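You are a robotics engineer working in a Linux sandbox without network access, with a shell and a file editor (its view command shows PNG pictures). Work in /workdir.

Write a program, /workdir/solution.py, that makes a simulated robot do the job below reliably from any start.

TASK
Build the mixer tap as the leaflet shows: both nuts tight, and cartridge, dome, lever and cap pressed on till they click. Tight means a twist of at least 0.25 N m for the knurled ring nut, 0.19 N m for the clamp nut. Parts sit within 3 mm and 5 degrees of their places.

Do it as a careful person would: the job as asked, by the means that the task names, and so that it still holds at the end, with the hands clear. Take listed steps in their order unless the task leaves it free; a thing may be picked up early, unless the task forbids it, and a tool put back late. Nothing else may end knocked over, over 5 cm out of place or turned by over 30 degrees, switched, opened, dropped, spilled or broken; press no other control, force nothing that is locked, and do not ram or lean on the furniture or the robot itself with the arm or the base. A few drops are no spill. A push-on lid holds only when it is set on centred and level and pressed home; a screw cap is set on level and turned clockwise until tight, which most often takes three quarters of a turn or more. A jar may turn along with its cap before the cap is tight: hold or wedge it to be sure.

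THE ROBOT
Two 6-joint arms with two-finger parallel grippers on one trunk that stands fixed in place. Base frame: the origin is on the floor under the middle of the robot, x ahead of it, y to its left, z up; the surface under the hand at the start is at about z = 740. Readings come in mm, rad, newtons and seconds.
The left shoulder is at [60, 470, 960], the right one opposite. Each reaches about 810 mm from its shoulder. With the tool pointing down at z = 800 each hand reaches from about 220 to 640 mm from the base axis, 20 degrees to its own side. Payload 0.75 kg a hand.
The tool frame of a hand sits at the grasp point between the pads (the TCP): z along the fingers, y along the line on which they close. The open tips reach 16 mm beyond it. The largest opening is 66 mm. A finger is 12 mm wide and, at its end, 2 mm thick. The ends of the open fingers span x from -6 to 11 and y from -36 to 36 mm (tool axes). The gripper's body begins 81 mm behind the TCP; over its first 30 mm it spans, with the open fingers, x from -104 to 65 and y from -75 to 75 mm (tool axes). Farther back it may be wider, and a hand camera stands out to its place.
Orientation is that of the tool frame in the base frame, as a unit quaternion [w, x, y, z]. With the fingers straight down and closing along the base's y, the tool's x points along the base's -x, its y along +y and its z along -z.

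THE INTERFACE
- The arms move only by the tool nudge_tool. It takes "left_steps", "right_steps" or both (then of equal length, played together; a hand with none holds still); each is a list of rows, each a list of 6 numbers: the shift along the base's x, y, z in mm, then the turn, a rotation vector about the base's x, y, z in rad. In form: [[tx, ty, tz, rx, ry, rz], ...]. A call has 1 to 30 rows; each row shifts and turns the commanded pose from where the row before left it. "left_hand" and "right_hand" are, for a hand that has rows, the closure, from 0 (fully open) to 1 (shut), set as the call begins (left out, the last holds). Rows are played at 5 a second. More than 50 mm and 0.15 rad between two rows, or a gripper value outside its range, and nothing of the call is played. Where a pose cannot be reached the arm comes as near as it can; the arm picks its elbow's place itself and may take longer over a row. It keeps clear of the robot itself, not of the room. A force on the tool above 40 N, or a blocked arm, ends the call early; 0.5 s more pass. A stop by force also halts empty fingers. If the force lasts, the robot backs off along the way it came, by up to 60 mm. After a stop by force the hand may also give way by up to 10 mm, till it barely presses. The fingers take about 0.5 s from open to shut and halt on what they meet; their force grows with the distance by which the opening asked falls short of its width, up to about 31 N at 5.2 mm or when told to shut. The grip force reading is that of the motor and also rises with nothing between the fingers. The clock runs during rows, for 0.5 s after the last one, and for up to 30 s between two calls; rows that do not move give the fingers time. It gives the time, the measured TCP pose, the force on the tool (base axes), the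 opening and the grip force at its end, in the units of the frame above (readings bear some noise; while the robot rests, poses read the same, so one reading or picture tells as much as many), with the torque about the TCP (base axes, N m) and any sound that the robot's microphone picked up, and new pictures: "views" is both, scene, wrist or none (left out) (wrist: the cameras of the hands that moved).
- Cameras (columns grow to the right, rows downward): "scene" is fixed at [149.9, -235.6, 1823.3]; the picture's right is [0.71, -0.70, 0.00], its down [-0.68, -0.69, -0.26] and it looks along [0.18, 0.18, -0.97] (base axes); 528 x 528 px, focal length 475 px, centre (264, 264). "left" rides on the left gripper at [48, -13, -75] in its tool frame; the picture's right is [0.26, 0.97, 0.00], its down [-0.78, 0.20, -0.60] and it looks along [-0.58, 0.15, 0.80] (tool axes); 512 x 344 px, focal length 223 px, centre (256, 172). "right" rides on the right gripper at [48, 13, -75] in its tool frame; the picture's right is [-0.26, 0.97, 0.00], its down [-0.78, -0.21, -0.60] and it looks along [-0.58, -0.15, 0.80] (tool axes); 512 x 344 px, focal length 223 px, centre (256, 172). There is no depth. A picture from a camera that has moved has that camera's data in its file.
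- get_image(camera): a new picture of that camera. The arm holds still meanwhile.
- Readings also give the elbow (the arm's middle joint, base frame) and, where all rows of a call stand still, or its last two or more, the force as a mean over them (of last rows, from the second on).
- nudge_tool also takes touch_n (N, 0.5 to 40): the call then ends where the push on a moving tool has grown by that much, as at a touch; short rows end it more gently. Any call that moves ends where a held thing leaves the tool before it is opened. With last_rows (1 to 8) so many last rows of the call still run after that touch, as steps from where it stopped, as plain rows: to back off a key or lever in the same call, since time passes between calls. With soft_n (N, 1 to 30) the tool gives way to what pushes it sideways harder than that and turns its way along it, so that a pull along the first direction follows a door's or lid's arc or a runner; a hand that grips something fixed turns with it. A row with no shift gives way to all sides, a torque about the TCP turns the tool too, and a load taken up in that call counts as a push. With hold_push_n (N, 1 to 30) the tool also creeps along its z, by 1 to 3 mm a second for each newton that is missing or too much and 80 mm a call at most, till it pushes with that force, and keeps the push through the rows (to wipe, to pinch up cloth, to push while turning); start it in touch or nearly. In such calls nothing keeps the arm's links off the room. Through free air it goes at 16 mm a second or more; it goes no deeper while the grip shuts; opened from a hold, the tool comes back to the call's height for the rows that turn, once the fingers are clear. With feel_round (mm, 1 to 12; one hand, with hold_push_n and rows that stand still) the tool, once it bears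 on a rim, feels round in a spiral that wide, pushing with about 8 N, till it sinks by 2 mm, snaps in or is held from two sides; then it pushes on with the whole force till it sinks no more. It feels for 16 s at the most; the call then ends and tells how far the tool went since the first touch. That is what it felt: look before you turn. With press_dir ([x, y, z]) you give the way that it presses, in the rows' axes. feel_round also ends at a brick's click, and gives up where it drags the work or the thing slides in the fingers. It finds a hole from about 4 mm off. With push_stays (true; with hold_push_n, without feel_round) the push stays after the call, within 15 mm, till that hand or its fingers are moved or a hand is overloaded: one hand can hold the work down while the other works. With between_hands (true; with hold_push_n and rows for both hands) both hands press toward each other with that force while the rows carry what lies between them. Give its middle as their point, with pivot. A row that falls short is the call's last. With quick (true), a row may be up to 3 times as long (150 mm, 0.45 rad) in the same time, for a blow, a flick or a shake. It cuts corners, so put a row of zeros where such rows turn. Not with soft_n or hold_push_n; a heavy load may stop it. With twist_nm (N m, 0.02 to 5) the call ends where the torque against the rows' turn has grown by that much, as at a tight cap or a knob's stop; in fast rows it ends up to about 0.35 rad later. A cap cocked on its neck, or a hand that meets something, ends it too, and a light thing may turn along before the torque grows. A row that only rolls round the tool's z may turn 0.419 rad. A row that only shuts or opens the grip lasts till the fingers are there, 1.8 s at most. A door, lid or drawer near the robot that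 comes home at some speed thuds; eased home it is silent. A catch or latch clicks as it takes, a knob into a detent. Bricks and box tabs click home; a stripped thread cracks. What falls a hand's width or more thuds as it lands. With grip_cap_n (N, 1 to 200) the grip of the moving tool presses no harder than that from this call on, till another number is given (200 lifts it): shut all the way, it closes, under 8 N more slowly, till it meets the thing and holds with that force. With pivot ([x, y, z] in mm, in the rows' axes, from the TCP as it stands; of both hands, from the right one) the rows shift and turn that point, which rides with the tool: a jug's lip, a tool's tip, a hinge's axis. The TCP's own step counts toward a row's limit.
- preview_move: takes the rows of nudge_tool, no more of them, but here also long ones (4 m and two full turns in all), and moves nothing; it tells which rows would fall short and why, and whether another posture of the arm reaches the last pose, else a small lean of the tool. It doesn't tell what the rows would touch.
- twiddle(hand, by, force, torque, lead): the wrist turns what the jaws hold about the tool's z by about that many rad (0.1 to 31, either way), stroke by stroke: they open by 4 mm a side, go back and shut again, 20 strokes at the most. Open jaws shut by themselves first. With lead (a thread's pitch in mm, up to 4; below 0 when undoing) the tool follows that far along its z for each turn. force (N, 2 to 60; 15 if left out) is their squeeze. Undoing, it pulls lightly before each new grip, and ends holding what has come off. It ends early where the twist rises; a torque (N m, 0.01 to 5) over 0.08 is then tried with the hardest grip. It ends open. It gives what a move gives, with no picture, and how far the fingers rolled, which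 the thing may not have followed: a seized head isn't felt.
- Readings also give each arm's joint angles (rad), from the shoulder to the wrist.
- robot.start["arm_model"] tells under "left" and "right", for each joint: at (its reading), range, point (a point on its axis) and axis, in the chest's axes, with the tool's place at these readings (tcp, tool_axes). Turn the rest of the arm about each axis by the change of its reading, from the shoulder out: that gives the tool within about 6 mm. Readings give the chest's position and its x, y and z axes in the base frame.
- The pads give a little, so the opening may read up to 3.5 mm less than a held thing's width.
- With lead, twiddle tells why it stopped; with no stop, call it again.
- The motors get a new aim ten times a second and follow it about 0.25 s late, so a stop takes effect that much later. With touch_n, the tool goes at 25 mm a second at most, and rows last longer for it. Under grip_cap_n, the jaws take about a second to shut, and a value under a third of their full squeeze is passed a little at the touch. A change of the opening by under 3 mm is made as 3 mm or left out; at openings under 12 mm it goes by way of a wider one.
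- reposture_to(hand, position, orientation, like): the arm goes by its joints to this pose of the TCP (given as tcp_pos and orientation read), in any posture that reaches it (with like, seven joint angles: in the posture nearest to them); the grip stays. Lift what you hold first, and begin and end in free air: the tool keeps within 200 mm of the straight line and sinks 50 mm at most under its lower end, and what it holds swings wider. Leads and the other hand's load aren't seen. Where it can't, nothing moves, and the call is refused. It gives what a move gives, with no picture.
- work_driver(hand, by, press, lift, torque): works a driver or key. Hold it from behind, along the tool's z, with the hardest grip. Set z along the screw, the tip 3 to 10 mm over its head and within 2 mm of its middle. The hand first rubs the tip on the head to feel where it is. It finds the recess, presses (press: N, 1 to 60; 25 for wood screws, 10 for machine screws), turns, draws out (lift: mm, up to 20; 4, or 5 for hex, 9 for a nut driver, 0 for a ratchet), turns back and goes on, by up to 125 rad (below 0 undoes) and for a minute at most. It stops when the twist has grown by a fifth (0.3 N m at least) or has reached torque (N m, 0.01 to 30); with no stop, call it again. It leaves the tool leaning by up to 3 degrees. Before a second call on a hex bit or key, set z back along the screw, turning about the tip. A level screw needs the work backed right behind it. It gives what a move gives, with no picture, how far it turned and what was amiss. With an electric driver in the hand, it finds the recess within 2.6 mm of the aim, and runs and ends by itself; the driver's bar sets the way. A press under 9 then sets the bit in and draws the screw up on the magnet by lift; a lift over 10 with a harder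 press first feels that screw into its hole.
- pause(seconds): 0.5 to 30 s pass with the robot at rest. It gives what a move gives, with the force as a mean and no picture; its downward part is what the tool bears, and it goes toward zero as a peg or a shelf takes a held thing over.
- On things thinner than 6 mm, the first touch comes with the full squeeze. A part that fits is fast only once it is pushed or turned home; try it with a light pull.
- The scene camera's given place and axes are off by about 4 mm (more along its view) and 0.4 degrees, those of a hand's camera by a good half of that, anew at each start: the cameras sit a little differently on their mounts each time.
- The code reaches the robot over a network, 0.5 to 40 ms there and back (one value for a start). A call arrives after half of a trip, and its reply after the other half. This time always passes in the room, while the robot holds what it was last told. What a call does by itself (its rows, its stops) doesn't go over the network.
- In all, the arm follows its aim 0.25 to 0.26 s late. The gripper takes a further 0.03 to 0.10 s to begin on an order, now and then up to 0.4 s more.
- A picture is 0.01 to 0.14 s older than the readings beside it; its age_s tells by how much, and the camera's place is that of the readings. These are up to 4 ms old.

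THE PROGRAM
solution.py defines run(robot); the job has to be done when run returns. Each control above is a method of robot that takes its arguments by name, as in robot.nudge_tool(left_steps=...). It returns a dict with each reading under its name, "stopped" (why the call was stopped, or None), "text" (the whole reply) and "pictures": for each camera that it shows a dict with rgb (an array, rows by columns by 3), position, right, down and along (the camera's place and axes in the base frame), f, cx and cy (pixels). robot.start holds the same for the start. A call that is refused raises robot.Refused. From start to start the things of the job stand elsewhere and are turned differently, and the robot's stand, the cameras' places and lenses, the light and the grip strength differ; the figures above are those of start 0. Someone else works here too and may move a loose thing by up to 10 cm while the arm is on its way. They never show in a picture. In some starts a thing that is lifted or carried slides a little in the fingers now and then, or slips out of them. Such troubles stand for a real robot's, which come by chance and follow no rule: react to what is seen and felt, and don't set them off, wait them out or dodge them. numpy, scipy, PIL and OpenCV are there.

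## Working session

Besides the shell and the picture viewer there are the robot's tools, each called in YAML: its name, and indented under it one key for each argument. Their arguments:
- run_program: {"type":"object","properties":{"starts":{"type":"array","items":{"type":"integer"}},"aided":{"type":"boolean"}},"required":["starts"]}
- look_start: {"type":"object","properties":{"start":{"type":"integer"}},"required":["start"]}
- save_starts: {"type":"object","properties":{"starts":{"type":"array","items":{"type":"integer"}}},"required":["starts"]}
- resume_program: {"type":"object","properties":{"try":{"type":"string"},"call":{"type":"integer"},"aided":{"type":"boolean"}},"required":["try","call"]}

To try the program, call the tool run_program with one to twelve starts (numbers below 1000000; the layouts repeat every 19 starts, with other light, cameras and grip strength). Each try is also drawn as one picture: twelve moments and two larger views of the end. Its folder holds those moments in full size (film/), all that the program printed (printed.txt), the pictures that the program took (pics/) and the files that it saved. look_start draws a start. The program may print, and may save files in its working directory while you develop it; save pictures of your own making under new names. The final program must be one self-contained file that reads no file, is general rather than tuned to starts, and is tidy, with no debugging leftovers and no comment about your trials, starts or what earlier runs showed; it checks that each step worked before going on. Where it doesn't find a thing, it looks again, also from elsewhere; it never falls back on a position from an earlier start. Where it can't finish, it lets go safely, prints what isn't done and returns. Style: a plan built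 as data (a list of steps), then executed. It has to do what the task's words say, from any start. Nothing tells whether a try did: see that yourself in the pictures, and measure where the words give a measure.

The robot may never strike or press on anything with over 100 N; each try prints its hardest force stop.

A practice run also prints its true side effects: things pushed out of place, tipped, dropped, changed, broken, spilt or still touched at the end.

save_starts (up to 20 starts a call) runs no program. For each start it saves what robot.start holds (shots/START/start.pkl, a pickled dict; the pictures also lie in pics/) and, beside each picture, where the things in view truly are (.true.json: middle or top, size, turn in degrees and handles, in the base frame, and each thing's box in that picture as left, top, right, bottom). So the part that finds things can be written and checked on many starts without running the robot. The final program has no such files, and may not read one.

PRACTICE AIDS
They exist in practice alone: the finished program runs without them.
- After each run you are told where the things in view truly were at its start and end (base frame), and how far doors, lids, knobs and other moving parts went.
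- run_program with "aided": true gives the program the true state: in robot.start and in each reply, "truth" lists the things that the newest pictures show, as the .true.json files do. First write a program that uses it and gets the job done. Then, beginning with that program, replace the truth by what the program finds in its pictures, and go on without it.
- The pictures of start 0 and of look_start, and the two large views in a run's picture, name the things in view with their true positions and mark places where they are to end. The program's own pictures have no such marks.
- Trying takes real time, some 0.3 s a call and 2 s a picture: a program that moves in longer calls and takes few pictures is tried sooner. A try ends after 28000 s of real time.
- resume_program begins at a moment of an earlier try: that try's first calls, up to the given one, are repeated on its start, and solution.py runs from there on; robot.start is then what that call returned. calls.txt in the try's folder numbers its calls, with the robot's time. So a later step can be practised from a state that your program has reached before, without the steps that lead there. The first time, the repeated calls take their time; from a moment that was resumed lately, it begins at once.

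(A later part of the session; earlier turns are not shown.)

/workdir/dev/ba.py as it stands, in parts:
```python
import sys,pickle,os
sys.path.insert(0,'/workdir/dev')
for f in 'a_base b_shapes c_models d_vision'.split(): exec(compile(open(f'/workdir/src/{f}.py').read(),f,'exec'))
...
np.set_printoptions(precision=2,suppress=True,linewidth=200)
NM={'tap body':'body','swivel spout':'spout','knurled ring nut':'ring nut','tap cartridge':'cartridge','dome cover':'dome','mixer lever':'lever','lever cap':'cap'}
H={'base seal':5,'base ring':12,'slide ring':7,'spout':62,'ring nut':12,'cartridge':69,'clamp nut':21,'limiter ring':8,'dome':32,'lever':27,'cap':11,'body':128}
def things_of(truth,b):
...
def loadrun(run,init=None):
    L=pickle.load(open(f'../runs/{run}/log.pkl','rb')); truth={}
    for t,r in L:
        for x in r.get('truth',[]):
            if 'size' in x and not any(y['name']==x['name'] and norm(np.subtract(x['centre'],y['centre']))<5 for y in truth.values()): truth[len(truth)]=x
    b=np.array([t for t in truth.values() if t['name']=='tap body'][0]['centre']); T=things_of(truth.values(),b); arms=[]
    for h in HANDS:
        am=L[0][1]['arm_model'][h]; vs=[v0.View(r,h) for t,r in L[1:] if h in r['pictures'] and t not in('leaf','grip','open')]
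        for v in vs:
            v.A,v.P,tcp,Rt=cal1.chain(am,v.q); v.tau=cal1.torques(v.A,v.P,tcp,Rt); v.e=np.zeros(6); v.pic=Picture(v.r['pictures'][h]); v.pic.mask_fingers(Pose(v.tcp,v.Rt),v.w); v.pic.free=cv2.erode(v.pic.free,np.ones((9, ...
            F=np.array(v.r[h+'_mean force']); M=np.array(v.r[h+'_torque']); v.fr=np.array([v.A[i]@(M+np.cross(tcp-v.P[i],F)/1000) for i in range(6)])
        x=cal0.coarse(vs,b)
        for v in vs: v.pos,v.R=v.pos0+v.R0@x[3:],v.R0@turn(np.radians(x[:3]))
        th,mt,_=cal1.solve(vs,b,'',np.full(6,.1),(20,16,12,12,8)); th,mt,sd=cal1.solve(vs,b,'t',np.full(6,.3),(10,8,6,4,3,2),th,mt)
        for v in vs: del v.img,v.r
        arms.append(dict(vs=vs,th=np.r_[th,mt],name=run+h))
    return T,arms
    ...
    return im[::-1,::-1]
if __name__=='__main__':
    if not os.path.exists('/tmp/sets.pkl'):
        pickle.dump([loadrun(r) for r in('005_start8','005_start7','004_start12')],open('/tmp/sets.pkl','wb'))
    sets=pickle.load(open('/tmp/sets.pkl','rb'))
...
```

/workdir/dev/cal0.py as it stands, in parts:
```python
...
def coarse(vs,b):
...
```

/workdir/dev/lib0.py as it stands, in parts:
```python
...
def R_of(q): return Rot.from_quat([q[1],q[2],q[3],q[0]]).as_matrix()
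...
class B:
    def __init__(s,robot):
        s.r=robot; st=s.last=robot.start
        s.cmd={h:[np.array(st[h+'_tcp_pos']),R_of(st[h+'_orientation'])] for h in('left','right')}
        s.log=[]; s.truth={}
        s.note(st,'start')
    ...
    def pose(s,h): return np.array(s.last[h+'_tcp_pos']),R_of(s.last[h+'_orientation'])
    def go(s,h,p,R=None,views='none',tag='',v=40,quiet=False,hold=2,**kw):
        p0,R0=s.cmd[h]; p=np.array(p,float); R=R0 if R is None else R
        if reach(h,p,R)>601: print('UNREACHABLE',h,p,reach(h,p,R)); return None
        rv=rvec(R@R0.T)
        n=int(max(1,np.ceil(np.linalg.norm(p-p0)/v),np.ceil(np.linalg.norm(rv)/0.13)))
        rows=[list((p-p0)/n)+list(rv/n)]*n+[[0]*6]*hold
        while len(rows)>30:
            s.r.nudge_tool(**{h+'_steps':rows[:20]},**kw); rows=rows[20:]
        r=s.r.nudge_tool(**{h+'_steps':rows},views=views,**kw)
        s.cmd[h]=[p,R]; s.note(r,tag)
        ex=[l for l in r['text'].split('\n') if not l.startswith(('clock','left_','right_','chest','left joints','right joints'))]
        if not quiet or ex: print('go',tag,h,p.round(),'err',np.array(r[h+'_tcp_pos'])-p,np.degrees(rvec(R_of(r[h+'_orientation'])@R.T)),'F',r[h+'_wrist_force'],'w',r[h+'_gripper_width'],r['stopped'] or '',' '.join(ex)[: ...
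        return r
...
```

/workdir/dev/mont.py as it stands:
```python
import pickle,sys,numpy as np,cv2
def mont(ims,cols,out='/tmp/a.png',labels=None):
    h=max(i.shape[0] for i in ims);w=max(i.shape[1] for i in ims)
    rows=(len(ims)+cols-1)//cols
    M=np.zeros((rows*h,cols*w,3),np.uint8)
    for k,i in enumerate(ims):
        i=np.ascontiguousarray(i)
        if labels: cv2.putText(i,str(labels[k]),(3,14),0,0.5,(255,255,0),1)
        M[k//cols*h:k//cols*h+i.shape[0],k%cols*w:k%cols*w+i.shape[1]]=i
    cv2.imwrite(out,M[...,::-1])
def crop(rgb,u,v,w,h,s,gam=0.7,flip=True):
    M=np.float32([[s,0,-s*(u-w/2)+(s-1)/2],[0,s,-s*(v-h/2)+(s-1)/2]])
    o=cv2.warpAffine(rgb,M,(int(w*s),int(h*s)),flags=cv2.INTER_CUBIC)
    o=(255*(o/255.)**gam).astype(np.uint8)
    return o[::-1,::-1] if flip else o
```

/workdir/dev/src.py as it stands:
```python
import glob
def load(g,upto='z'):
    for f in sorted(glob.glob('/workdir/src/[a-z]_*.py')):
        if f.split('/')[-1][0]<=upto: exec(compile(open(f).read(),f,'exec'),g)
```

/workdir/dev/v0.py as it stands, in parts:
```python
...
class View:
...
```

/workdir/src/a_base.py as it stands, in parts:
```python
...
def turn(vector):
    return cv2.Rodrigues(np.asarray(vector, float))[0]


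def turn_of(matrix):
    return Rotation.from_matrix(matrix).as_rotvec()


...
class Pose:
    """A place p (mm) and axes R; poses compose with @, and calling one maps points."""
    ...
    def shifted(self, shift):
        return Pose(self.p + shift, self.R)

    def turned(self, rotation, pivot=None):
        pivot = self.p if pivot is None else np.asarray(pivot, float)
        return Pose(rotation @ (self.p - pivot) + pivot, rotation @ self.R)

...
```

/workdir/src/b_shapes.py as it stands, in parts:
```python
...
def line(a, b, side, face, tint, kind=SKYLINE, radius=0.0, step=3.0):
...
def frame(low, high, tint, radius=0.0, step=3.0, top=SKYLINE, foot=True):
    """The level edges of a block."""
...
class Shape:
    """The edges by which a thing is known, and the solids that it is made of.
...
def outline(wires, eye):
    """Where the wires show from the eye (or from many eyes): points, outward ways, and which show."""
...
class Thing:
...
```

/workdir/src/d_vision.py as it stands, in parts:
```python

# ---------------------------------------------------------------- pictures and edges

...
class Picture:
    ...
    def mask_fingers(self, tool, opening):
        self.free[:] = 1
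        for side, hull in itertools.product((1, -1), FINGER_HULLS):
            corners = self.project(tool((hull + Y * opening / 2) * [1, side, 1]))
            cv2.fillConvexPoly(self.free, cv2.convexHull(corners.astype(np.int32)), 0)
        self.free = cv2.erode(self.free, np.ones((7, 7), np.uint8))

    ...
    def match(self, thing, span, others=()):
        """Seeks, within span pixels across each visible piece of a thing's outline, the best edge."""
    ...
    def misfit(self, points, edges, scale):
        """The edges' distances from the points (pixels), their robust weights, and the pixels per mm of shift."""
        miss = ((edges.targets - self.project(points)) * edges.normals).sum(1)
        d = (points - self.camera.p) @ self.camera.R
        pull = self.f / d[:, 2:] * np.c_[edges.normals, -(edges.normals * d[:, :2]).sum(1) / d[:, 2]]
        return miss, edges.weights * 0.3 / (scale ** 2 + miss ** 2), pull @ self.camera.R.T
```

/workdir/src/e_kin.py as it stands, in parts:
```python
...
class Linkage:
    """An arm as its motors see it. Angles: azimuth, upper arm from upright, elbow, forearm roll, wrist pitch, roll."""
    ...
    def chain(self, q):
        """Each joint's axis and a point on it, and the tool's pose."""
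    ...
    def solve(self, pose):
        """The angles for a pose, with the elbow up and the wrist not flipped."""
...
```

View /tmp/a.png

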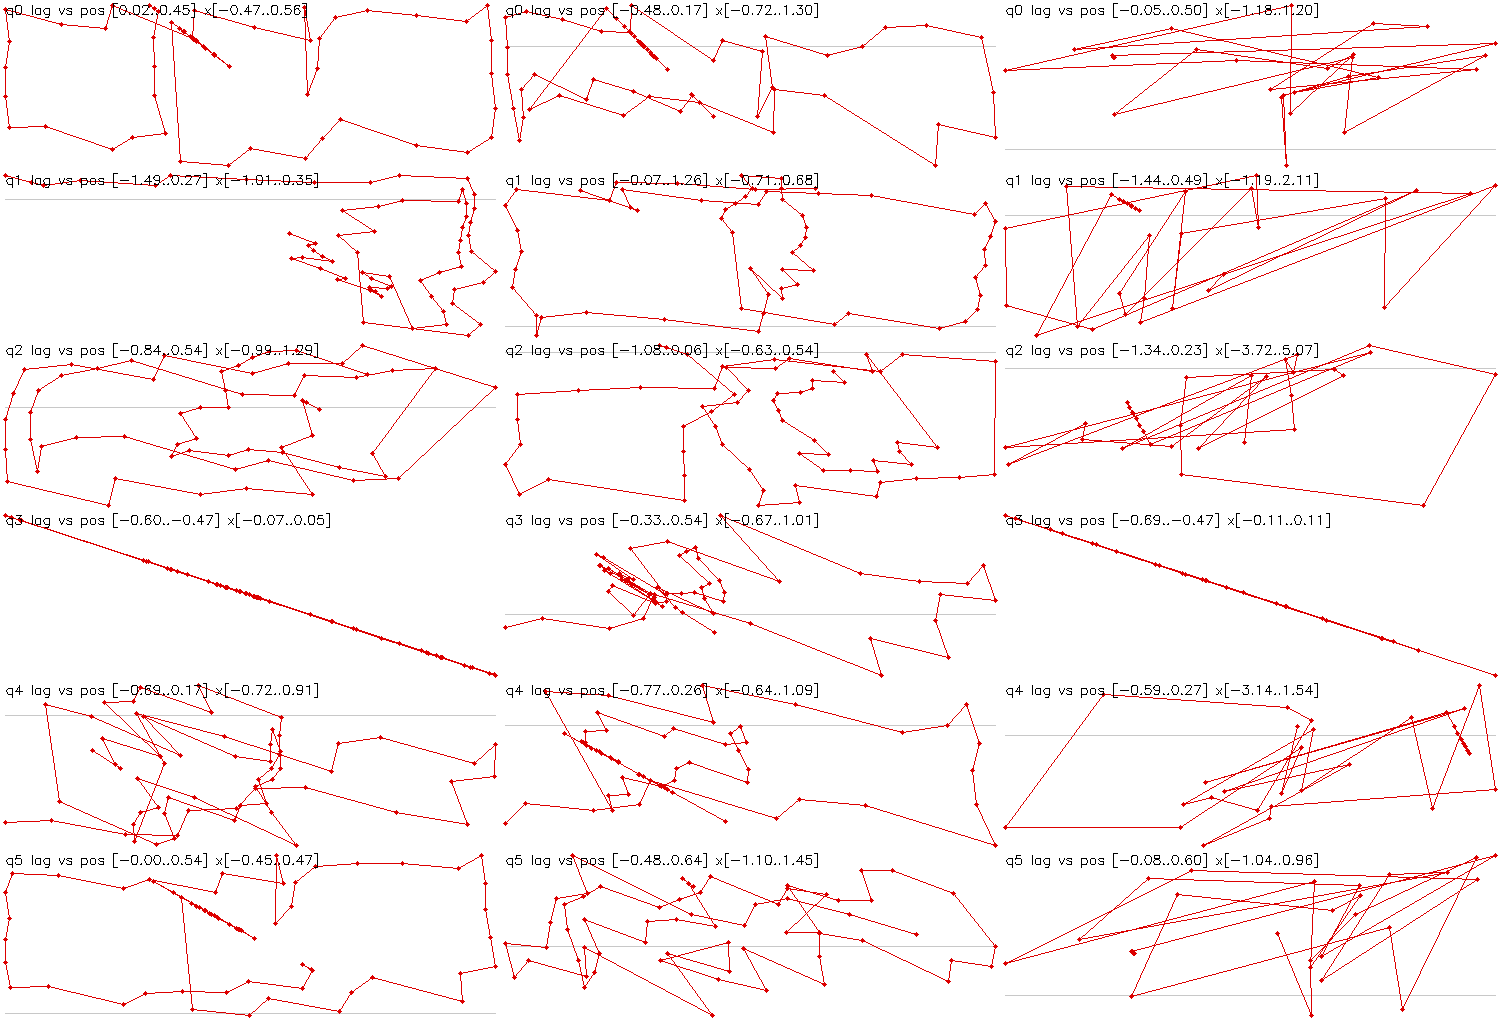

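```bash
cd /workdir
cat >> src/e_kin.py <<'E'


class Calibration:
    """How the true arm differs from its readings: joint zeros, the seat of its base, the seat of its camera."""

    SPREAD = np.r_[np.radians([2.2] * 6), 12, 12, 4, np.radians([0.5] * 2), 2.5, 2.5, 4, np.radians([0.25] * 3)]

    def __init__(self, linkage):
        self.linkage = linkage
        self.values = np.zeros(len(self.SPREAD))

    def correction(self, q):
        """Takes what is read at the angles q to where it truly is."""
        axes, points, _ = self.linkage.chain(q)
        fix = Pose()
        for axis, point, zero in zip(axes[::-1], points[::-1], self.values[5::-1]):
            fix = fix.turned(turn(axis * zero), point)
        return fix.turned(turn([*self.values[9:11], 0]), self.linkage.shoulder).shifted(self.values[6:9])

    def true(self, read):
        return self.correction(self.linkage.solve(read)) @ read

    def angles(self, true):
        """The readings at which the tool is truly at this pose."""
        seat = Pose().turned(turn([*self.values[9:11], 0]), self.linkage.shoulder).shifted(self.values[6:9])
        return self.linkage.solve(seat.inv @ true) - self.values[:6]

    def place(self, picture):
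        """Puts a hand camera's picture where it was truly taken."""
        fix = self.correction(picture.angles)
        picture.camera = fix @ picture.given @ Pose(self.values[11:14], turn(self.values[14:]))
        picture.tool = fix @ picture.read

    def slopes(self, picture, points, pull, riding):
        """How the pixels follow each value; points that ride with the hand follow the camera's seat alone."""
        axes, pivots, _ = self.linkage.chain(picture.angles + self.values[:6])
        camera = picture.camera
        joints = [(pull * np.cross(axis, points - pivot)).sum(1) for axis, pivot in zip(axes, pivots)]
        arm = np.c_[np.transpose(joints), pull, np.cross(points - self.linkage.shoulder, pull)[:, :2]]
        return -np.c_[arm * (not riding), pull @ camera.R, np.cross(points - camera.p, pull) @ camera.R]
E
cat > src/f_fit.py <<'E'


# ---------------------------------------------------------------- fitting models to pictures

ON_A_SURFACE = (15, 15, 0.3, 0.2, 0.2, 15)      # how far a pose may be off: x, y, z in mm, turns about them in degrees


def stiffness(spread):
    return np.diag(1 / np.r_[spread[:3], np.radians(spread[3:])] ** 2)


def nudged(pose, step):
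    return Pose(pose.p + step[:3], turn(step[3:]) @ pose.R)


def offset(pose, origin):
    return np.r_[pose.p - origin.p, turn_of(pose.R @ origin.R.T)]


def finger_shape(opening):
    """The outline of the two blades near their tips, in the tool frame."""
    wires = []
    for side in (1, -1):
        for a, b, out in FINGER_EDGES:
            a, b = ((np.array(end) + Y * opening / 2) * [1, side, 1] for end in (a, b))
            wires += line(a, b, np.array(out) * [1, side, 1], 0 * Z, DARK, CREASE_ALWAYS, step=2.0)
    return Shape(wires)


def agreement(picture, edges, within=0.9):
    """The weight of the matched edges that lie on the model's outline."""
    miss = picture.misfit(edges.points, edges, 1)[0]
    return (edges.weights * np.exp(-(miss / within) ** 4)).sum()


def fit(thing, pictures, spread, spans=(6, 4, 3, 2), others=(), guess=None):
    """Moves a thing onto its edges in the pictures. Returns the share of its outline that was found there."""
    guess = thing.pose if guess is None else guess
    prior = spread if np.ndim(spread) == 2 else stiffness(spread)
    for span in spans:
        matched, back = [(p, p.match(thing, span, others)) for p in pictures], thing.pose.inv
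        local = [back(edges.points) for _, edges in matched]
        for _ in range(3):
            normal, push = prior.copy(), -prior @ offset(thing.pose, guess)
            for (picture, edges), points in zip(matched, local):
                edges.points = thing.pose(points)
                miss, weight, pull = picture.misfit(edges.points, edges, max(0.4, span * 0.2))
                slopes = np.c_[pull, np.cross(edges.points - thing.pose.p, pull)]
                normal += slopes.T @ (slopes * weight[:, None])
                push += slopes.T @ (weight * miss)
            thing.pose = nudged(thing.pose, np.linalg.solve(normal, push))
    for (_, edges), points in zip(matched, local):
        edges.points = thing.pose(points)
    return sum(agreement(*m) for m in matched) / (sum(edges.sought for _, edges in matched) + 3)
E
cat > dev/cal2.py <<'E'
import sys,pickle,os; sys.path.insert(0,'/workdir/dev')
import src; src.load(globals(),'f')
from mont import *; from lib0 import R_of
np.set_printoptions(precision=2,suppress=True,linewidth=200)
def calibrate(cal,pics,fixed,loose,spans):
    n=len(cal.values); guesses=[t.pose for t,_ in loose]; things=fixed+[t for t,_ in loose]
    for span in spans:
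        M=[]
        for p in pics:
            cal.place(p) if span<15 else 0
            for t in things: e=p.match(t,span,things); M.append((p,t,e,t.pose.inv(e.points)))
        for it in range(3):
            N=np.zeros((n+6*len(loose),)*2); g=np.zeros(len(N)); N[:n,:n]=np.diag(cal.SPREAD**-2.); g[:n]=-cal.values/cal.SPREAD**2
            for k,(t,s) in enumerate(loose): i=slice(n+6*k,n+6*k+6); N[i,i]=stiffness(s); g[i]=-N[i,i]@offset(t.pose,guesses[k])
            for p in pics: cal.place(p)
            for p,t,e,loc in M:
                if not len(loc): continue
                P=t.pose(loc); miss,w,pull=p.misfit(P,e,max(.4,span*.2) if it or span<15 else 20); J=np.zeros((len(w),len(N))); J[:,:n]=cal.slopes(p,P,pull,False)
                k=things.index(t)-len(fixed)
                if k>=0: J[:,n+6*k:n+6*k+6]=np.c_[pull,np.cross(P-t.pose.p,pull)]
                N+=J.T@(J*w[:,None]); g+=J.T@(w*miss)
            d=np.linalg.solve(N,g); cal.values=cal.values+d[:n]
            for k,(t,s) in enumerate(loose): t.pose=nudged(t.pose,d[n+6*k:n+6*k+6])
    for p in pics: cal.place(p)
    return np.linalg.inv(N)[:n,:n],np.mean(np.concatenate([abs(p.misfit(t.pose(l),e,1)[0])<.5 for p,t,e,l in M]))
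def pic_of(r,h,link):
    p=Picture(r['pictures'][h]); p.read=Pose(r[h+'_tcp_pos'],R_of(r[h+'_orientation'])); p.angles=link.solve(p.read); p.opening=r[h+'_gripper_width']; p.mask_fingers(p.read,p.opening); return p
if __name__=='__main__':
    import ba,v0,cal0
    out={}
    for run in('005_start8','005_start7','004_start12','004_start14','004_start0'):
        L=pickle.load(open(f'../runs/{run}/log.pkl','rb')); truth=[t for t in L[1][1]['truth'] if 'size' in t]; b=np.array([t for t in truth if t['name']=='tap body'][0]['centre'])
        for h in HANDS:
            link=Linkage(L[0][1]['arm_model'][h],np.array([0,0,960.])); cal=Calibration(link); rs=[r for t,r in L[1:] if h in r['pictures'] and t not in('leaf','grip','open')]
            pics=[pic_of(r,h,link) for r in rs]; x=cal0.coarse([v0.View(r,h) for r in rs],b)
            for p in pics: p.camera=p.given@Pose(x[3:],turn(np.radians(x[:3]))); p.free=cv2.erode(p.free,np.ones((9,9),np.uint8))
            T=[Thing(t.name,BOARD if t.name=='board' else SHAPES[t.name],Pose(t.pose.p,t.pose.R)) for t in ba.things_of(truth,b)]
            body=[t for t in T if t.name=='body']
            calibrate(cal,pics,T[:1]+body,[],(20,14,12,10,8,6,4))
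            C,inl=calibrate(cal,pics,T[:1],[(t,(2,2,.5,.3,.3,2)) for t in T[1:]],(4,3,3,2,2))
            v=cal.values; print(run,h,np.degrees(v[:6]),v[6:9],np.degrees(v[9:11]),v[11:14],np.degrees(v[14:]),'sd mount',np.sqrt(np.diag(C))[11:14],'inl %.2f'%inl)
            print('    ',' '.join('%s %.2f'%(t.name[:6],t.pose.p[2]) for t in T[1:]),'body',body[0].pose.p)
            for p in pics: del p.image
            out[run,h]=(v,[(p.rgb,p.f,(p.tool.inv@p.camera).p,(p.tool.inv@p.camera).R) for p in pics])
    pickle.dump(out,open('/tmp/cal2.pkl','wb'))
E
cd dev; export OMP_NUM_THREADS=1 OPENBLAS_NUM_THREADS=1; time python3 cal2.py
```

```text
Traceback (most recent call last):
  File "/workdir/dev/cal2.py", line 32, in <module>
    L=pickle.load(open(f'../runs/{run}/log.pkl','rb')); truth=[t for t in L[1][1]['truth'] if 'size' in t]; b=np.array([t for t in truth if t['name']=='tap body'][0]['centre'])
                                                                                                                       ~~~~~~~~~~~~~~~~~~~~~~~~~~~~~~~~~~~~~~~~~~~^^^
IndexError: list index out of range

real	0m0.790s
user	0m0.611s
sys	0m0.123s
```

```bash
cd /workdir; ls -la . src dev runs; wc -l src/* dev/*.py
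```

```text
.:
total 44
drwxr-xr-x  8 agent agent 4096 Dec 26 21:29 .
drwxr-xr-x 22 root  root  4096 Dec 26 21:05 ..
drwxr-xr-x  3 agent agent 4096 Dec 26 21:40 dev
drwxr-xr-x  2 agent agent 4096 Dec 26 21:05 pics
drwxr-xr-x 10 agent agent 4096 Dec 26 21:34 runs
drwxr-xr-x 21 agent agent 4096 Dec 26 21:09 shots
-rw-r--r--  1 agent agent  827 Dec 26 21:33 solution.py
drwxr-xr-x  2 agent agent 4096 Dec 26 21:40 src
drwxr-xr-x  3 agent agent 4096 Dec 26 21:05 start0
-rw-r--r--  1 agent agent 1154 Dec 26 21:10 tr.py

dev:
total 64
drwxr-xr-x 3 agent agent 4096 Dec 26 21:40 .
drwxr-xr-x 8 agent agent 4096 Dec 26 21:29 ..
drwxr-xr-x 2 agent agent 4096 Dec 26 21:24 __pycache__
-rw-r--r-- 1 agent agent 8321 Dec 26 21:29 ba.py
-rw-r--r-- 1 agent agent 3047 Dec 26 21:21 cal0.py
-rw-r--r-- 1 agent agent 4024 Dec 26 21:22 cal1.py
-rw-r--r-- 1 agent agent 3332 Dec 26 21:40 cal2.py
-rw-r--r-- 1 agent agent 2287 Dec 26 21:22 geo0.py
-rw-r--r-- 1 agent agent 3603 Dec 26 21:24 lib0.py
-rw-r--r-- 1 agent agent  737 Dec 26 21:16 mont.py
-rw-r--r-- 1 agent agent  744 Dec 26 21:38 plot.py
-rw-r--r-- 1 agent agent  172 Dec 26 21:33 src.py
-rw-r--r-- 1 agent agent 1163 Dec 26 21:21 tr.py
-rw-r--r-- 1 agent agent 3877 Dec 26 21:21 v0.py

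runs:
total 40
drwxr-xr-x 10 agent agent 4096 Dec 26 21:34 .
drwxr-xr-x  8 agent agent 4096 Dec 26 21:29 ..
drwxr-xr-x  4 agent agent 4096 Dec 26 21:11 002_start12
drwxr-xr-x  4 agent agent 4096 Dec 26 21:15 003_start12
drwxr-xr-x  4 agent agent 4096 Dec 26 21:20 004_start0
drwxr-xr-x  4 agent agent 4096 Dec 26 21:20 004_start12
drwxr-xr-x  4 agent agent 4096 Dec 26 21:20 004_start14
drwxr-xr-x  4 agent agent 4096 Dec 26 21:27 005_start7
drwxr-xr-x  4 agent agent 4096 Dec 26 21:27 005_start8
drwxr-xr-x  4 agent agent 4096 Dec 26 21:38 006_start12

src:
total 44
drwxr-xr-x 2 agent agent 4096 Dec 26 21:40 .
drwxr-xr-x 8 agent agent 4096 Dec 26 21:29 ..
-rw-r--r-- 1 agent agent 2391 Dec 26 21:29 a_base.py
-rw-r--r-- 1 agent agent 4733 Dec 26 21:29 b_shapes.py
-rw-r--r-- 1 agent agent 3805 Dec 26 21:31 c_models.py
-rw-r--r-- 1 agent agent 5288 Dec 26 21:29 d_vision.py
-rw-r--r-- 1 agent agent 4661 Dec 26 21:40 e_kin.py
-rw-r--r-- 1 agent agent 2387 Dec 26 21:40 f_fit.py
   93 src/a_base.py
  107 src/b_shapes.py
   49 src/c_models.py
   95 src/d_vision.py
   91 src/e_kin.py
   54 src/f_fit.py
  123 dev/ba.py
   55 dev/cal0.py
   71 dev/cal1.py
   45 dev/cal2.py
   37 dev/geo0.py
   65 dev/lib0.py
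   15 dev/mont.py
   11 dev/plot.py
    4 dev/src.py
   20 dev/tr.py
   60 dev/v0.py
  995 total
```

```bash
cd /workdir; cat src/a_base.py src/b_shapes.py src/c_models.py
```

```text
import itertools
import math
from dataclasses import dataclass

import cv2
import numpy as np
from scipy.spatial.transform import Rotation

X, Y, Z = np.eye(3)
DOWN = np.diag([-1.0, 1.0, -1.0])   # fingers straight down, closing along the base's y
HANDS = ("left", "right")


class Trouble(Exception):
    """A step did not work out."""


# ---------------------------------------------------------------- geometry

def turn(vector):
    return cv2.Rodrigues(np.asarray(vector, float))[0]


def turn_of(matrix):
    return Rotation.from_matrix(matrix).as_rotvec()


def about(axis, degrees):
    return turn(unit(axis) * math.radians(degrees))


def unit(v):
    v = np.asarray(v, float)
    return v / (np.linalg.norm(v, axis=-1, keepdims=True) + 1e-12)


def norm(v):
    return np.linalg.norm(v, axis=-1)


def angle(a, b):
    return math.degrees(math.acos(np.clip(unit(a) @ unit(b), -1, 1)))


def bearing(v):
    return math.degrees(math.atan2(v[1], v[0]))


def wrap(degrees):
    return (degrees + 180) % 360 - 180


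def swing(a, b):
    """The least rotation that takes direction a to direction b."""
    axis = np.cross(a, b)
    if norm(axis) < 1e-9:
        axis = np.cross(a, X if abs(unit(a)[0]) < 0.9 else Y)
    return about(axis, angle(a, b))


class Pose:
    """A place p (mm) and axes R; poses compose with @, and calling one maps points."""

    def __init__(self, p=(0, 0, 0), R=np.eye(3)):
        self.p, self.R = np.array(p, float), np.array(R, float)

    def __call__(self, points):
        return np.asarray(points, float) @ self.R.T + self.p

    def __matmul__(self, other):
        return Pose(self(other.p), self.R @ other.R)

    @property
    def inv(self):
        return Pose(-self.p @ self.R, self.R.T)

    @property
    def z(self):
        return self.R[:, 2]

    def shifted(self, shift):
        return Pose(self.p + shift, self.R)

    def turned(self, rotation, pivot=None):
        pivot = self.p if pivot is None else np.asarray(pivot, float)
        return Pose(rotation @ (self.p - pivot) + pivot, rotation @ self.R)

    def toward(self, other, share):
        return Pose(self.p + (other.p - self.p) * share, turn(turn_of(other.R @ self.R.T) * share) @ self.R)

    def gap(self, other):
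        """Distance (mm) and angle (degrees) to another pose."""
        return norm(other.p - self.p), math.degrees(norm(turn_of(other.R @ self.R.T)))


# ---------------------------------------------------------------- shapes

# How a surface differs in colour from what lies beside it; ANY takes an edge of either sense.
BRIGHT = unit([1, 1, 1])
DARK = -BRIGHT
RED = unit([1, -0.6, -0.4])
BRASS = unit([0.7, 0.15, -0.85])
BLUE = unit([-0.7, -0.15, 0.85])
WOOD = unit([1, 0.3, -0.4])
ANY = np.zeros(3)
IN, OUT, TOP, FOOT = -1, 1, 1, -1
SKYLINE, CREASE, FLANK = 0, 1, 2


def wire(centres, tangents, side, face, radius, tint, kind, step):
    """Samples of a rounded edge between two faces with the normals `side` and `face`."""
    rows = np.zeros((len(centres), 18))
    for k, part in enumerate((centres, tangents, side, face, tint)):
        rows[:, 3 * k:3 * k + 3] = part
    rows[:, 15:] = radius, kind, step
    return rows


def rim(r, z, side, face, tint, kind=SKYLINE, radius=0.0):
    """A circular edge about the z axis. A SKYLINE shows only as an outline, a CREASE always."""
    t = np.linspace(0, 2 * np.pi, int(max(r * 2.2, 20)), endpoint=False)
    out = np.c_[np.cos(t), np.sin(t), 0 * t]
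    centres = out * (r - side * radius) + Z * (z - face * radius)
    return [wire(centres, np.cross(Z, out), side * out, face * Z, radius, tint, kind, r * t[1])]


def line(a, b, side, face, tint, kind=SKYLINE, radius=0.0, step=3.0):
    a, b = np.array(a, float), np.array(b, float)
    count = max(2, round(norm(b - a) / step))
    centres = a + np.outer((np.arange(count) + 0.5) / count, b - a)
    if kind != FLANK:
        centres -= radius * (side + face)
    return [wire(centres, unit(b - a), side, face, radius, tint, kind, norm(b - a) / count)]


def flanks(a, b, r, tint):
    """The two straight outlines of a cylinder."""
    return line(a, b, 0 * X, 0 * X, tint, FLANK, r) + line(b, a, 0 * X, 0 * X, tint, FLANK, r)


def frame(low, high, tint, radius=0.0, step=3.0, top=SKYLINE, foot=True):
    """The level edges of a block."""
    wires = []
    for along, across in ((0, 1), (1, 0)):
        for side, edge in ((-1, low), (1, high)):
            for face, z, kind in [(TOP, high[2], top)] + foot * [(FOOT, low[2], SKYLINE)]:
                a, b = np.array([0, 0, z], float), np.array([0, 0, z], float)
                a[across] = b[across] = edge[across]
                a[along], b[along] = low[along] + 1.5, high[along] - 1.5
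                wires += line(a, b, side * np.eye(3)[across], face * Z, tint, kind, radius, step)
    return wires


class Shape:
    """The edges by which a thing is known, and the solids that it is made of.

    tubes are (inner radius, outer radius, foot, top) about the z axis, blocks (low, high corner).
    """

    def __init__(self, wires, tubes=(), blocks=()):
        self.wires = np.concatenate(wires)
        self.wire_of = np.concatenate([np.full(len(w), k) for k, w in enumerate(wires)])
        self.tubes, self.blocks = tubes, [np.array(b, float) for b in blocks]

    def hides(self, points, eye):
        """Which points (in this shape's frame) lie behind it, as seen from the eye."""
        ray = unit(eye - points) + 1e-9
        reach = norm(eye - points)
        hidden = np.zeros(len(points), bool)
        for inner, outer, foot, top in self.tubes:
            ends = (np.array([foot + 0.6, top - 0.6])[:, None] - points[:, 2]) / ray[:, 2]
            near, far = np.maximum(ends.min(0), 0.5), np.minimum(ends.max(0), reach)
            closest = -(points * ray)[:, :2].sum(1) / (ray[:, :2] ** 2).sum(1)
            r = [norm(points[:, :2] + ray[:, :2] * t[:, None]) for t in (near, far, np.clip(closest, near, far))]
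            hidden |= (near < far) & (r[2] < outer - 0.6) & (np.maximum(r[0], r[1]) > inner + 0.6)
        for low, high in self.blocks:
            ends = (np.array([low + 0.9, high - 0.9])[:, None] - points) / ray
            hidden |= np.maximum(ends.min(0).max(1), 0.5) < np.minimum(ends.max(0).min(1), reach)
        return hidden


def outline(wires, eye):
    """Where the wires show from the eye (or from many eyes): points, outward ways, and which show."""
    centre, tangent, side, face = (wires[:, 3 * k:3 * k + 3] for k in range(4))
    radius, kind = wires[:, 15:16], wires[:, 16]
    sight = eye[..., None, :] - centre
    out = unit(np.cross(tangent, sight))
    on_side, on_face = (sight * side).sum(-1) > 0, (sight * face).sum(-1) > 0
    skyline, crease = on_side != on_face, on_side & on_face & (kind == CREASE)
    way = np.where(crease[..., None], side, side + face)
    out = np.where((out * way).sum(-1, keepdims=True) < 0, -out, out)
    points = centre + radius * np.where(crease[..., None], 0.7 * (side + face), out)
    return points, out, skyline | crease | (kind == FLANK)


@dataclass(eq=False)
class Thing:
    name: str
    shape: Shape
    pose: Pose


# ---------------------------------------------------------------- the board and the tap's parts
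# Each part's frame has its origin in the middle of its foot and z up, as it sits on the tap.

TABLE_Z, BOARD_Z = 740.0, 756.0
BOARD_HALF = np.array([105.0, 340.0])
RACKS = ((-50, 125), (-50, 210), (50, 210))
RAILS = [((x - 34, y + dy - 3.5, 0), (x + 34, y + dy + 3.5, 7)) for x, y in RACKS for dy in (-12, 12)]
RESTS = [((46, -325, 0), (78, -293, 21)), ((-81, -301, 0), (-55, -283, 14))]
BOARD = Shape(frame((-105, -340, -16), (105, 340, 0), DARK, 2.5, 8)
              + sum((frame(*b, WOOD, 0.5) for b in RAILS + RESTS), []),
              blocks=RAILS + RESTS + [((-105, -340, -16), (105, 340, 0))])

SHAPES = {
    "body": Shape(frame((-60, -75, 0), (60, 75, 14), BRIGHT, 1.0, 5, CREASE, False)
                  + flanks((0, 0, 16), (0, 0, 100), 22, BRASS)
                  + rim(17.7, 127.6, IN, TOP, ANY, CREASE) + rim(20.2, 127.6, OUT, TOP, BRASS),
                  [(0, 22, 14, 112), (17.7, 20.2, 112, 128)], [((-60, -75, 0), (60, 75, 14))]),
    "base seal": Shape(rim(28, 5, OUT, TOP, DARK, radius=0.8) + rim(28, 0, OUT, FOOT, DARK, radius=0.8)
                       + rim(23, 5, IN, TOP, DARK, radius=1.2) + rim(23, 0, IN, FOOT, DARK, radius=1.2), [(23, 28, 0, 5)]),
    "base ring": Shape(rim(22.7, 12, IN, TOP, BRIGHT, CREASE) + rim(29.5, 10, OUT, TOP, BRIGHT, CREASE),
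                       [(22.7, 29.5, 0, 10), (22.7, 27, 10, 12)]),
    "slide ring": Shape(rim(27.5, 7, OUT, TOP, BRIGHT) + rim(27.4, 0.2, OUT, FOOT, BRIGHT)
                        + rim(23, 6.7, IN, TOP, BRIGHT) + rim(23.1, 0.8, IN, FOOT, BRIGHT), [(23, 27.5, 0, 7)]),
    "spout": Shape(rim(22.6, 55.5, IN, TOP, BRIGHT, CREASE) + rim(28, 55.7, OUT, TOP, BRIGHT, CREASE)
                   + flanks((-35, 0, 31), (-90, 0, 38), 10, ANY) + flanks((-90, 0, 38), (-140, 0, 44), 10, ANY) + flanks((-140, 0, 44), (-195, 0, 51), 10, ANY),
                   [(22.6, 28, 0, 56)], [((-200, -9, 40), (-115, 9, 56)), ((-115, -9, 27), (-28, 9, 44))]),
    "ring nut": Shape(rim(23, 11.7, IN, TOP, BRIGHT, CREASE) + rim(27.9, 11.7, OUT, TOP, BRIGHT, CREASE),
                      [(23, 27.9, 0, 12)]),
    "cartridge": Shape(flanks((0, 0, 2), (0, 0, 36), 17.5, BLUE) + rim(17.5, 0.5, OUT, FOOT, BLUE, radius=1)
                       + rim(17.5, 38, OUT, TOP, BLUE, radius=1) + rim(12, 50.5, OUT, TOP, BRIGHT, radius=1)
                       + flanks((0, 0, 40), (0, 0, 49), 12, BRIGHT)
                       + flanks((0, 0, 53), (0, 0, 67), 4.4, BRASS) + rim(4.4, 68.5, OUT, TOP, BRASS),
                       [(0, 17.5, 0, 38), (0, 12, 38, 50.5), (0, 4.4, 50.5, 69)]),
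    "clamp nut": Shape(rim(24.7, 20.3, OUT, TOP, BRASS, CREASE, 1) + rim(12.3, 21, IN, TOP, BRASS, CREASE),
                       [(21, 24.5, 0, 18), (12.3, 24.5, 18, 21)]),
    "limiter ring": Shape(rim(16, 8, OUT, TOP, RED) + rim(15.7, 0, OUT, FOOT, RED)
                          + rim(12.3, 8, IN, TOP, RED) + rim(12.7, 0.6, IN, FOOT, RED), [(12.4, 16, 0, 8)]),
    "dome": Shape(rim(16.4, 32, IN, TOP, BRIGHT, CREASE) + rim(28, 24.8, OUT, TOP, BRIGHT, CREASE),
                  [(25, 28, 0, 25), (16.4, 23, 25, 28), (16.4, 20, 28, 32)]),
    "lever": Shape(rim(21.9, 19.5, OUT, TOP, BRIGHT, CREASE) + rim(7.8, 25.7, OUT, TOP, ANY, CREASE)
                   + line((-25, 9, 19.6), (-108, 9, 19.6), Y, Z, BRIGHT, CREASE)
                   + line((-25, -9, 19.6), (-108, -9, 19.6), -Y, Z, BRIGHT, CREASE)
                   + line((-110, -8, 19.6), (-110, 8, 19.6), -X, Z, BRIGHT, CREASE),
                   [(0, 22, 0, 20), (0, 7.8, 20, 27)], [((-110, -9, 14), (-20, 9, 20))]),
    "cap": Shape(rim(12.1, 10.2, OUT, TOP, ANY, radius=1) + rim(12, 0, OUT, FOOT, ANY)
                 + flanks((0, 0, 1), (0, 0, 9), 12, ANY), [(0, 12, 0, 10.5)]),
}
```

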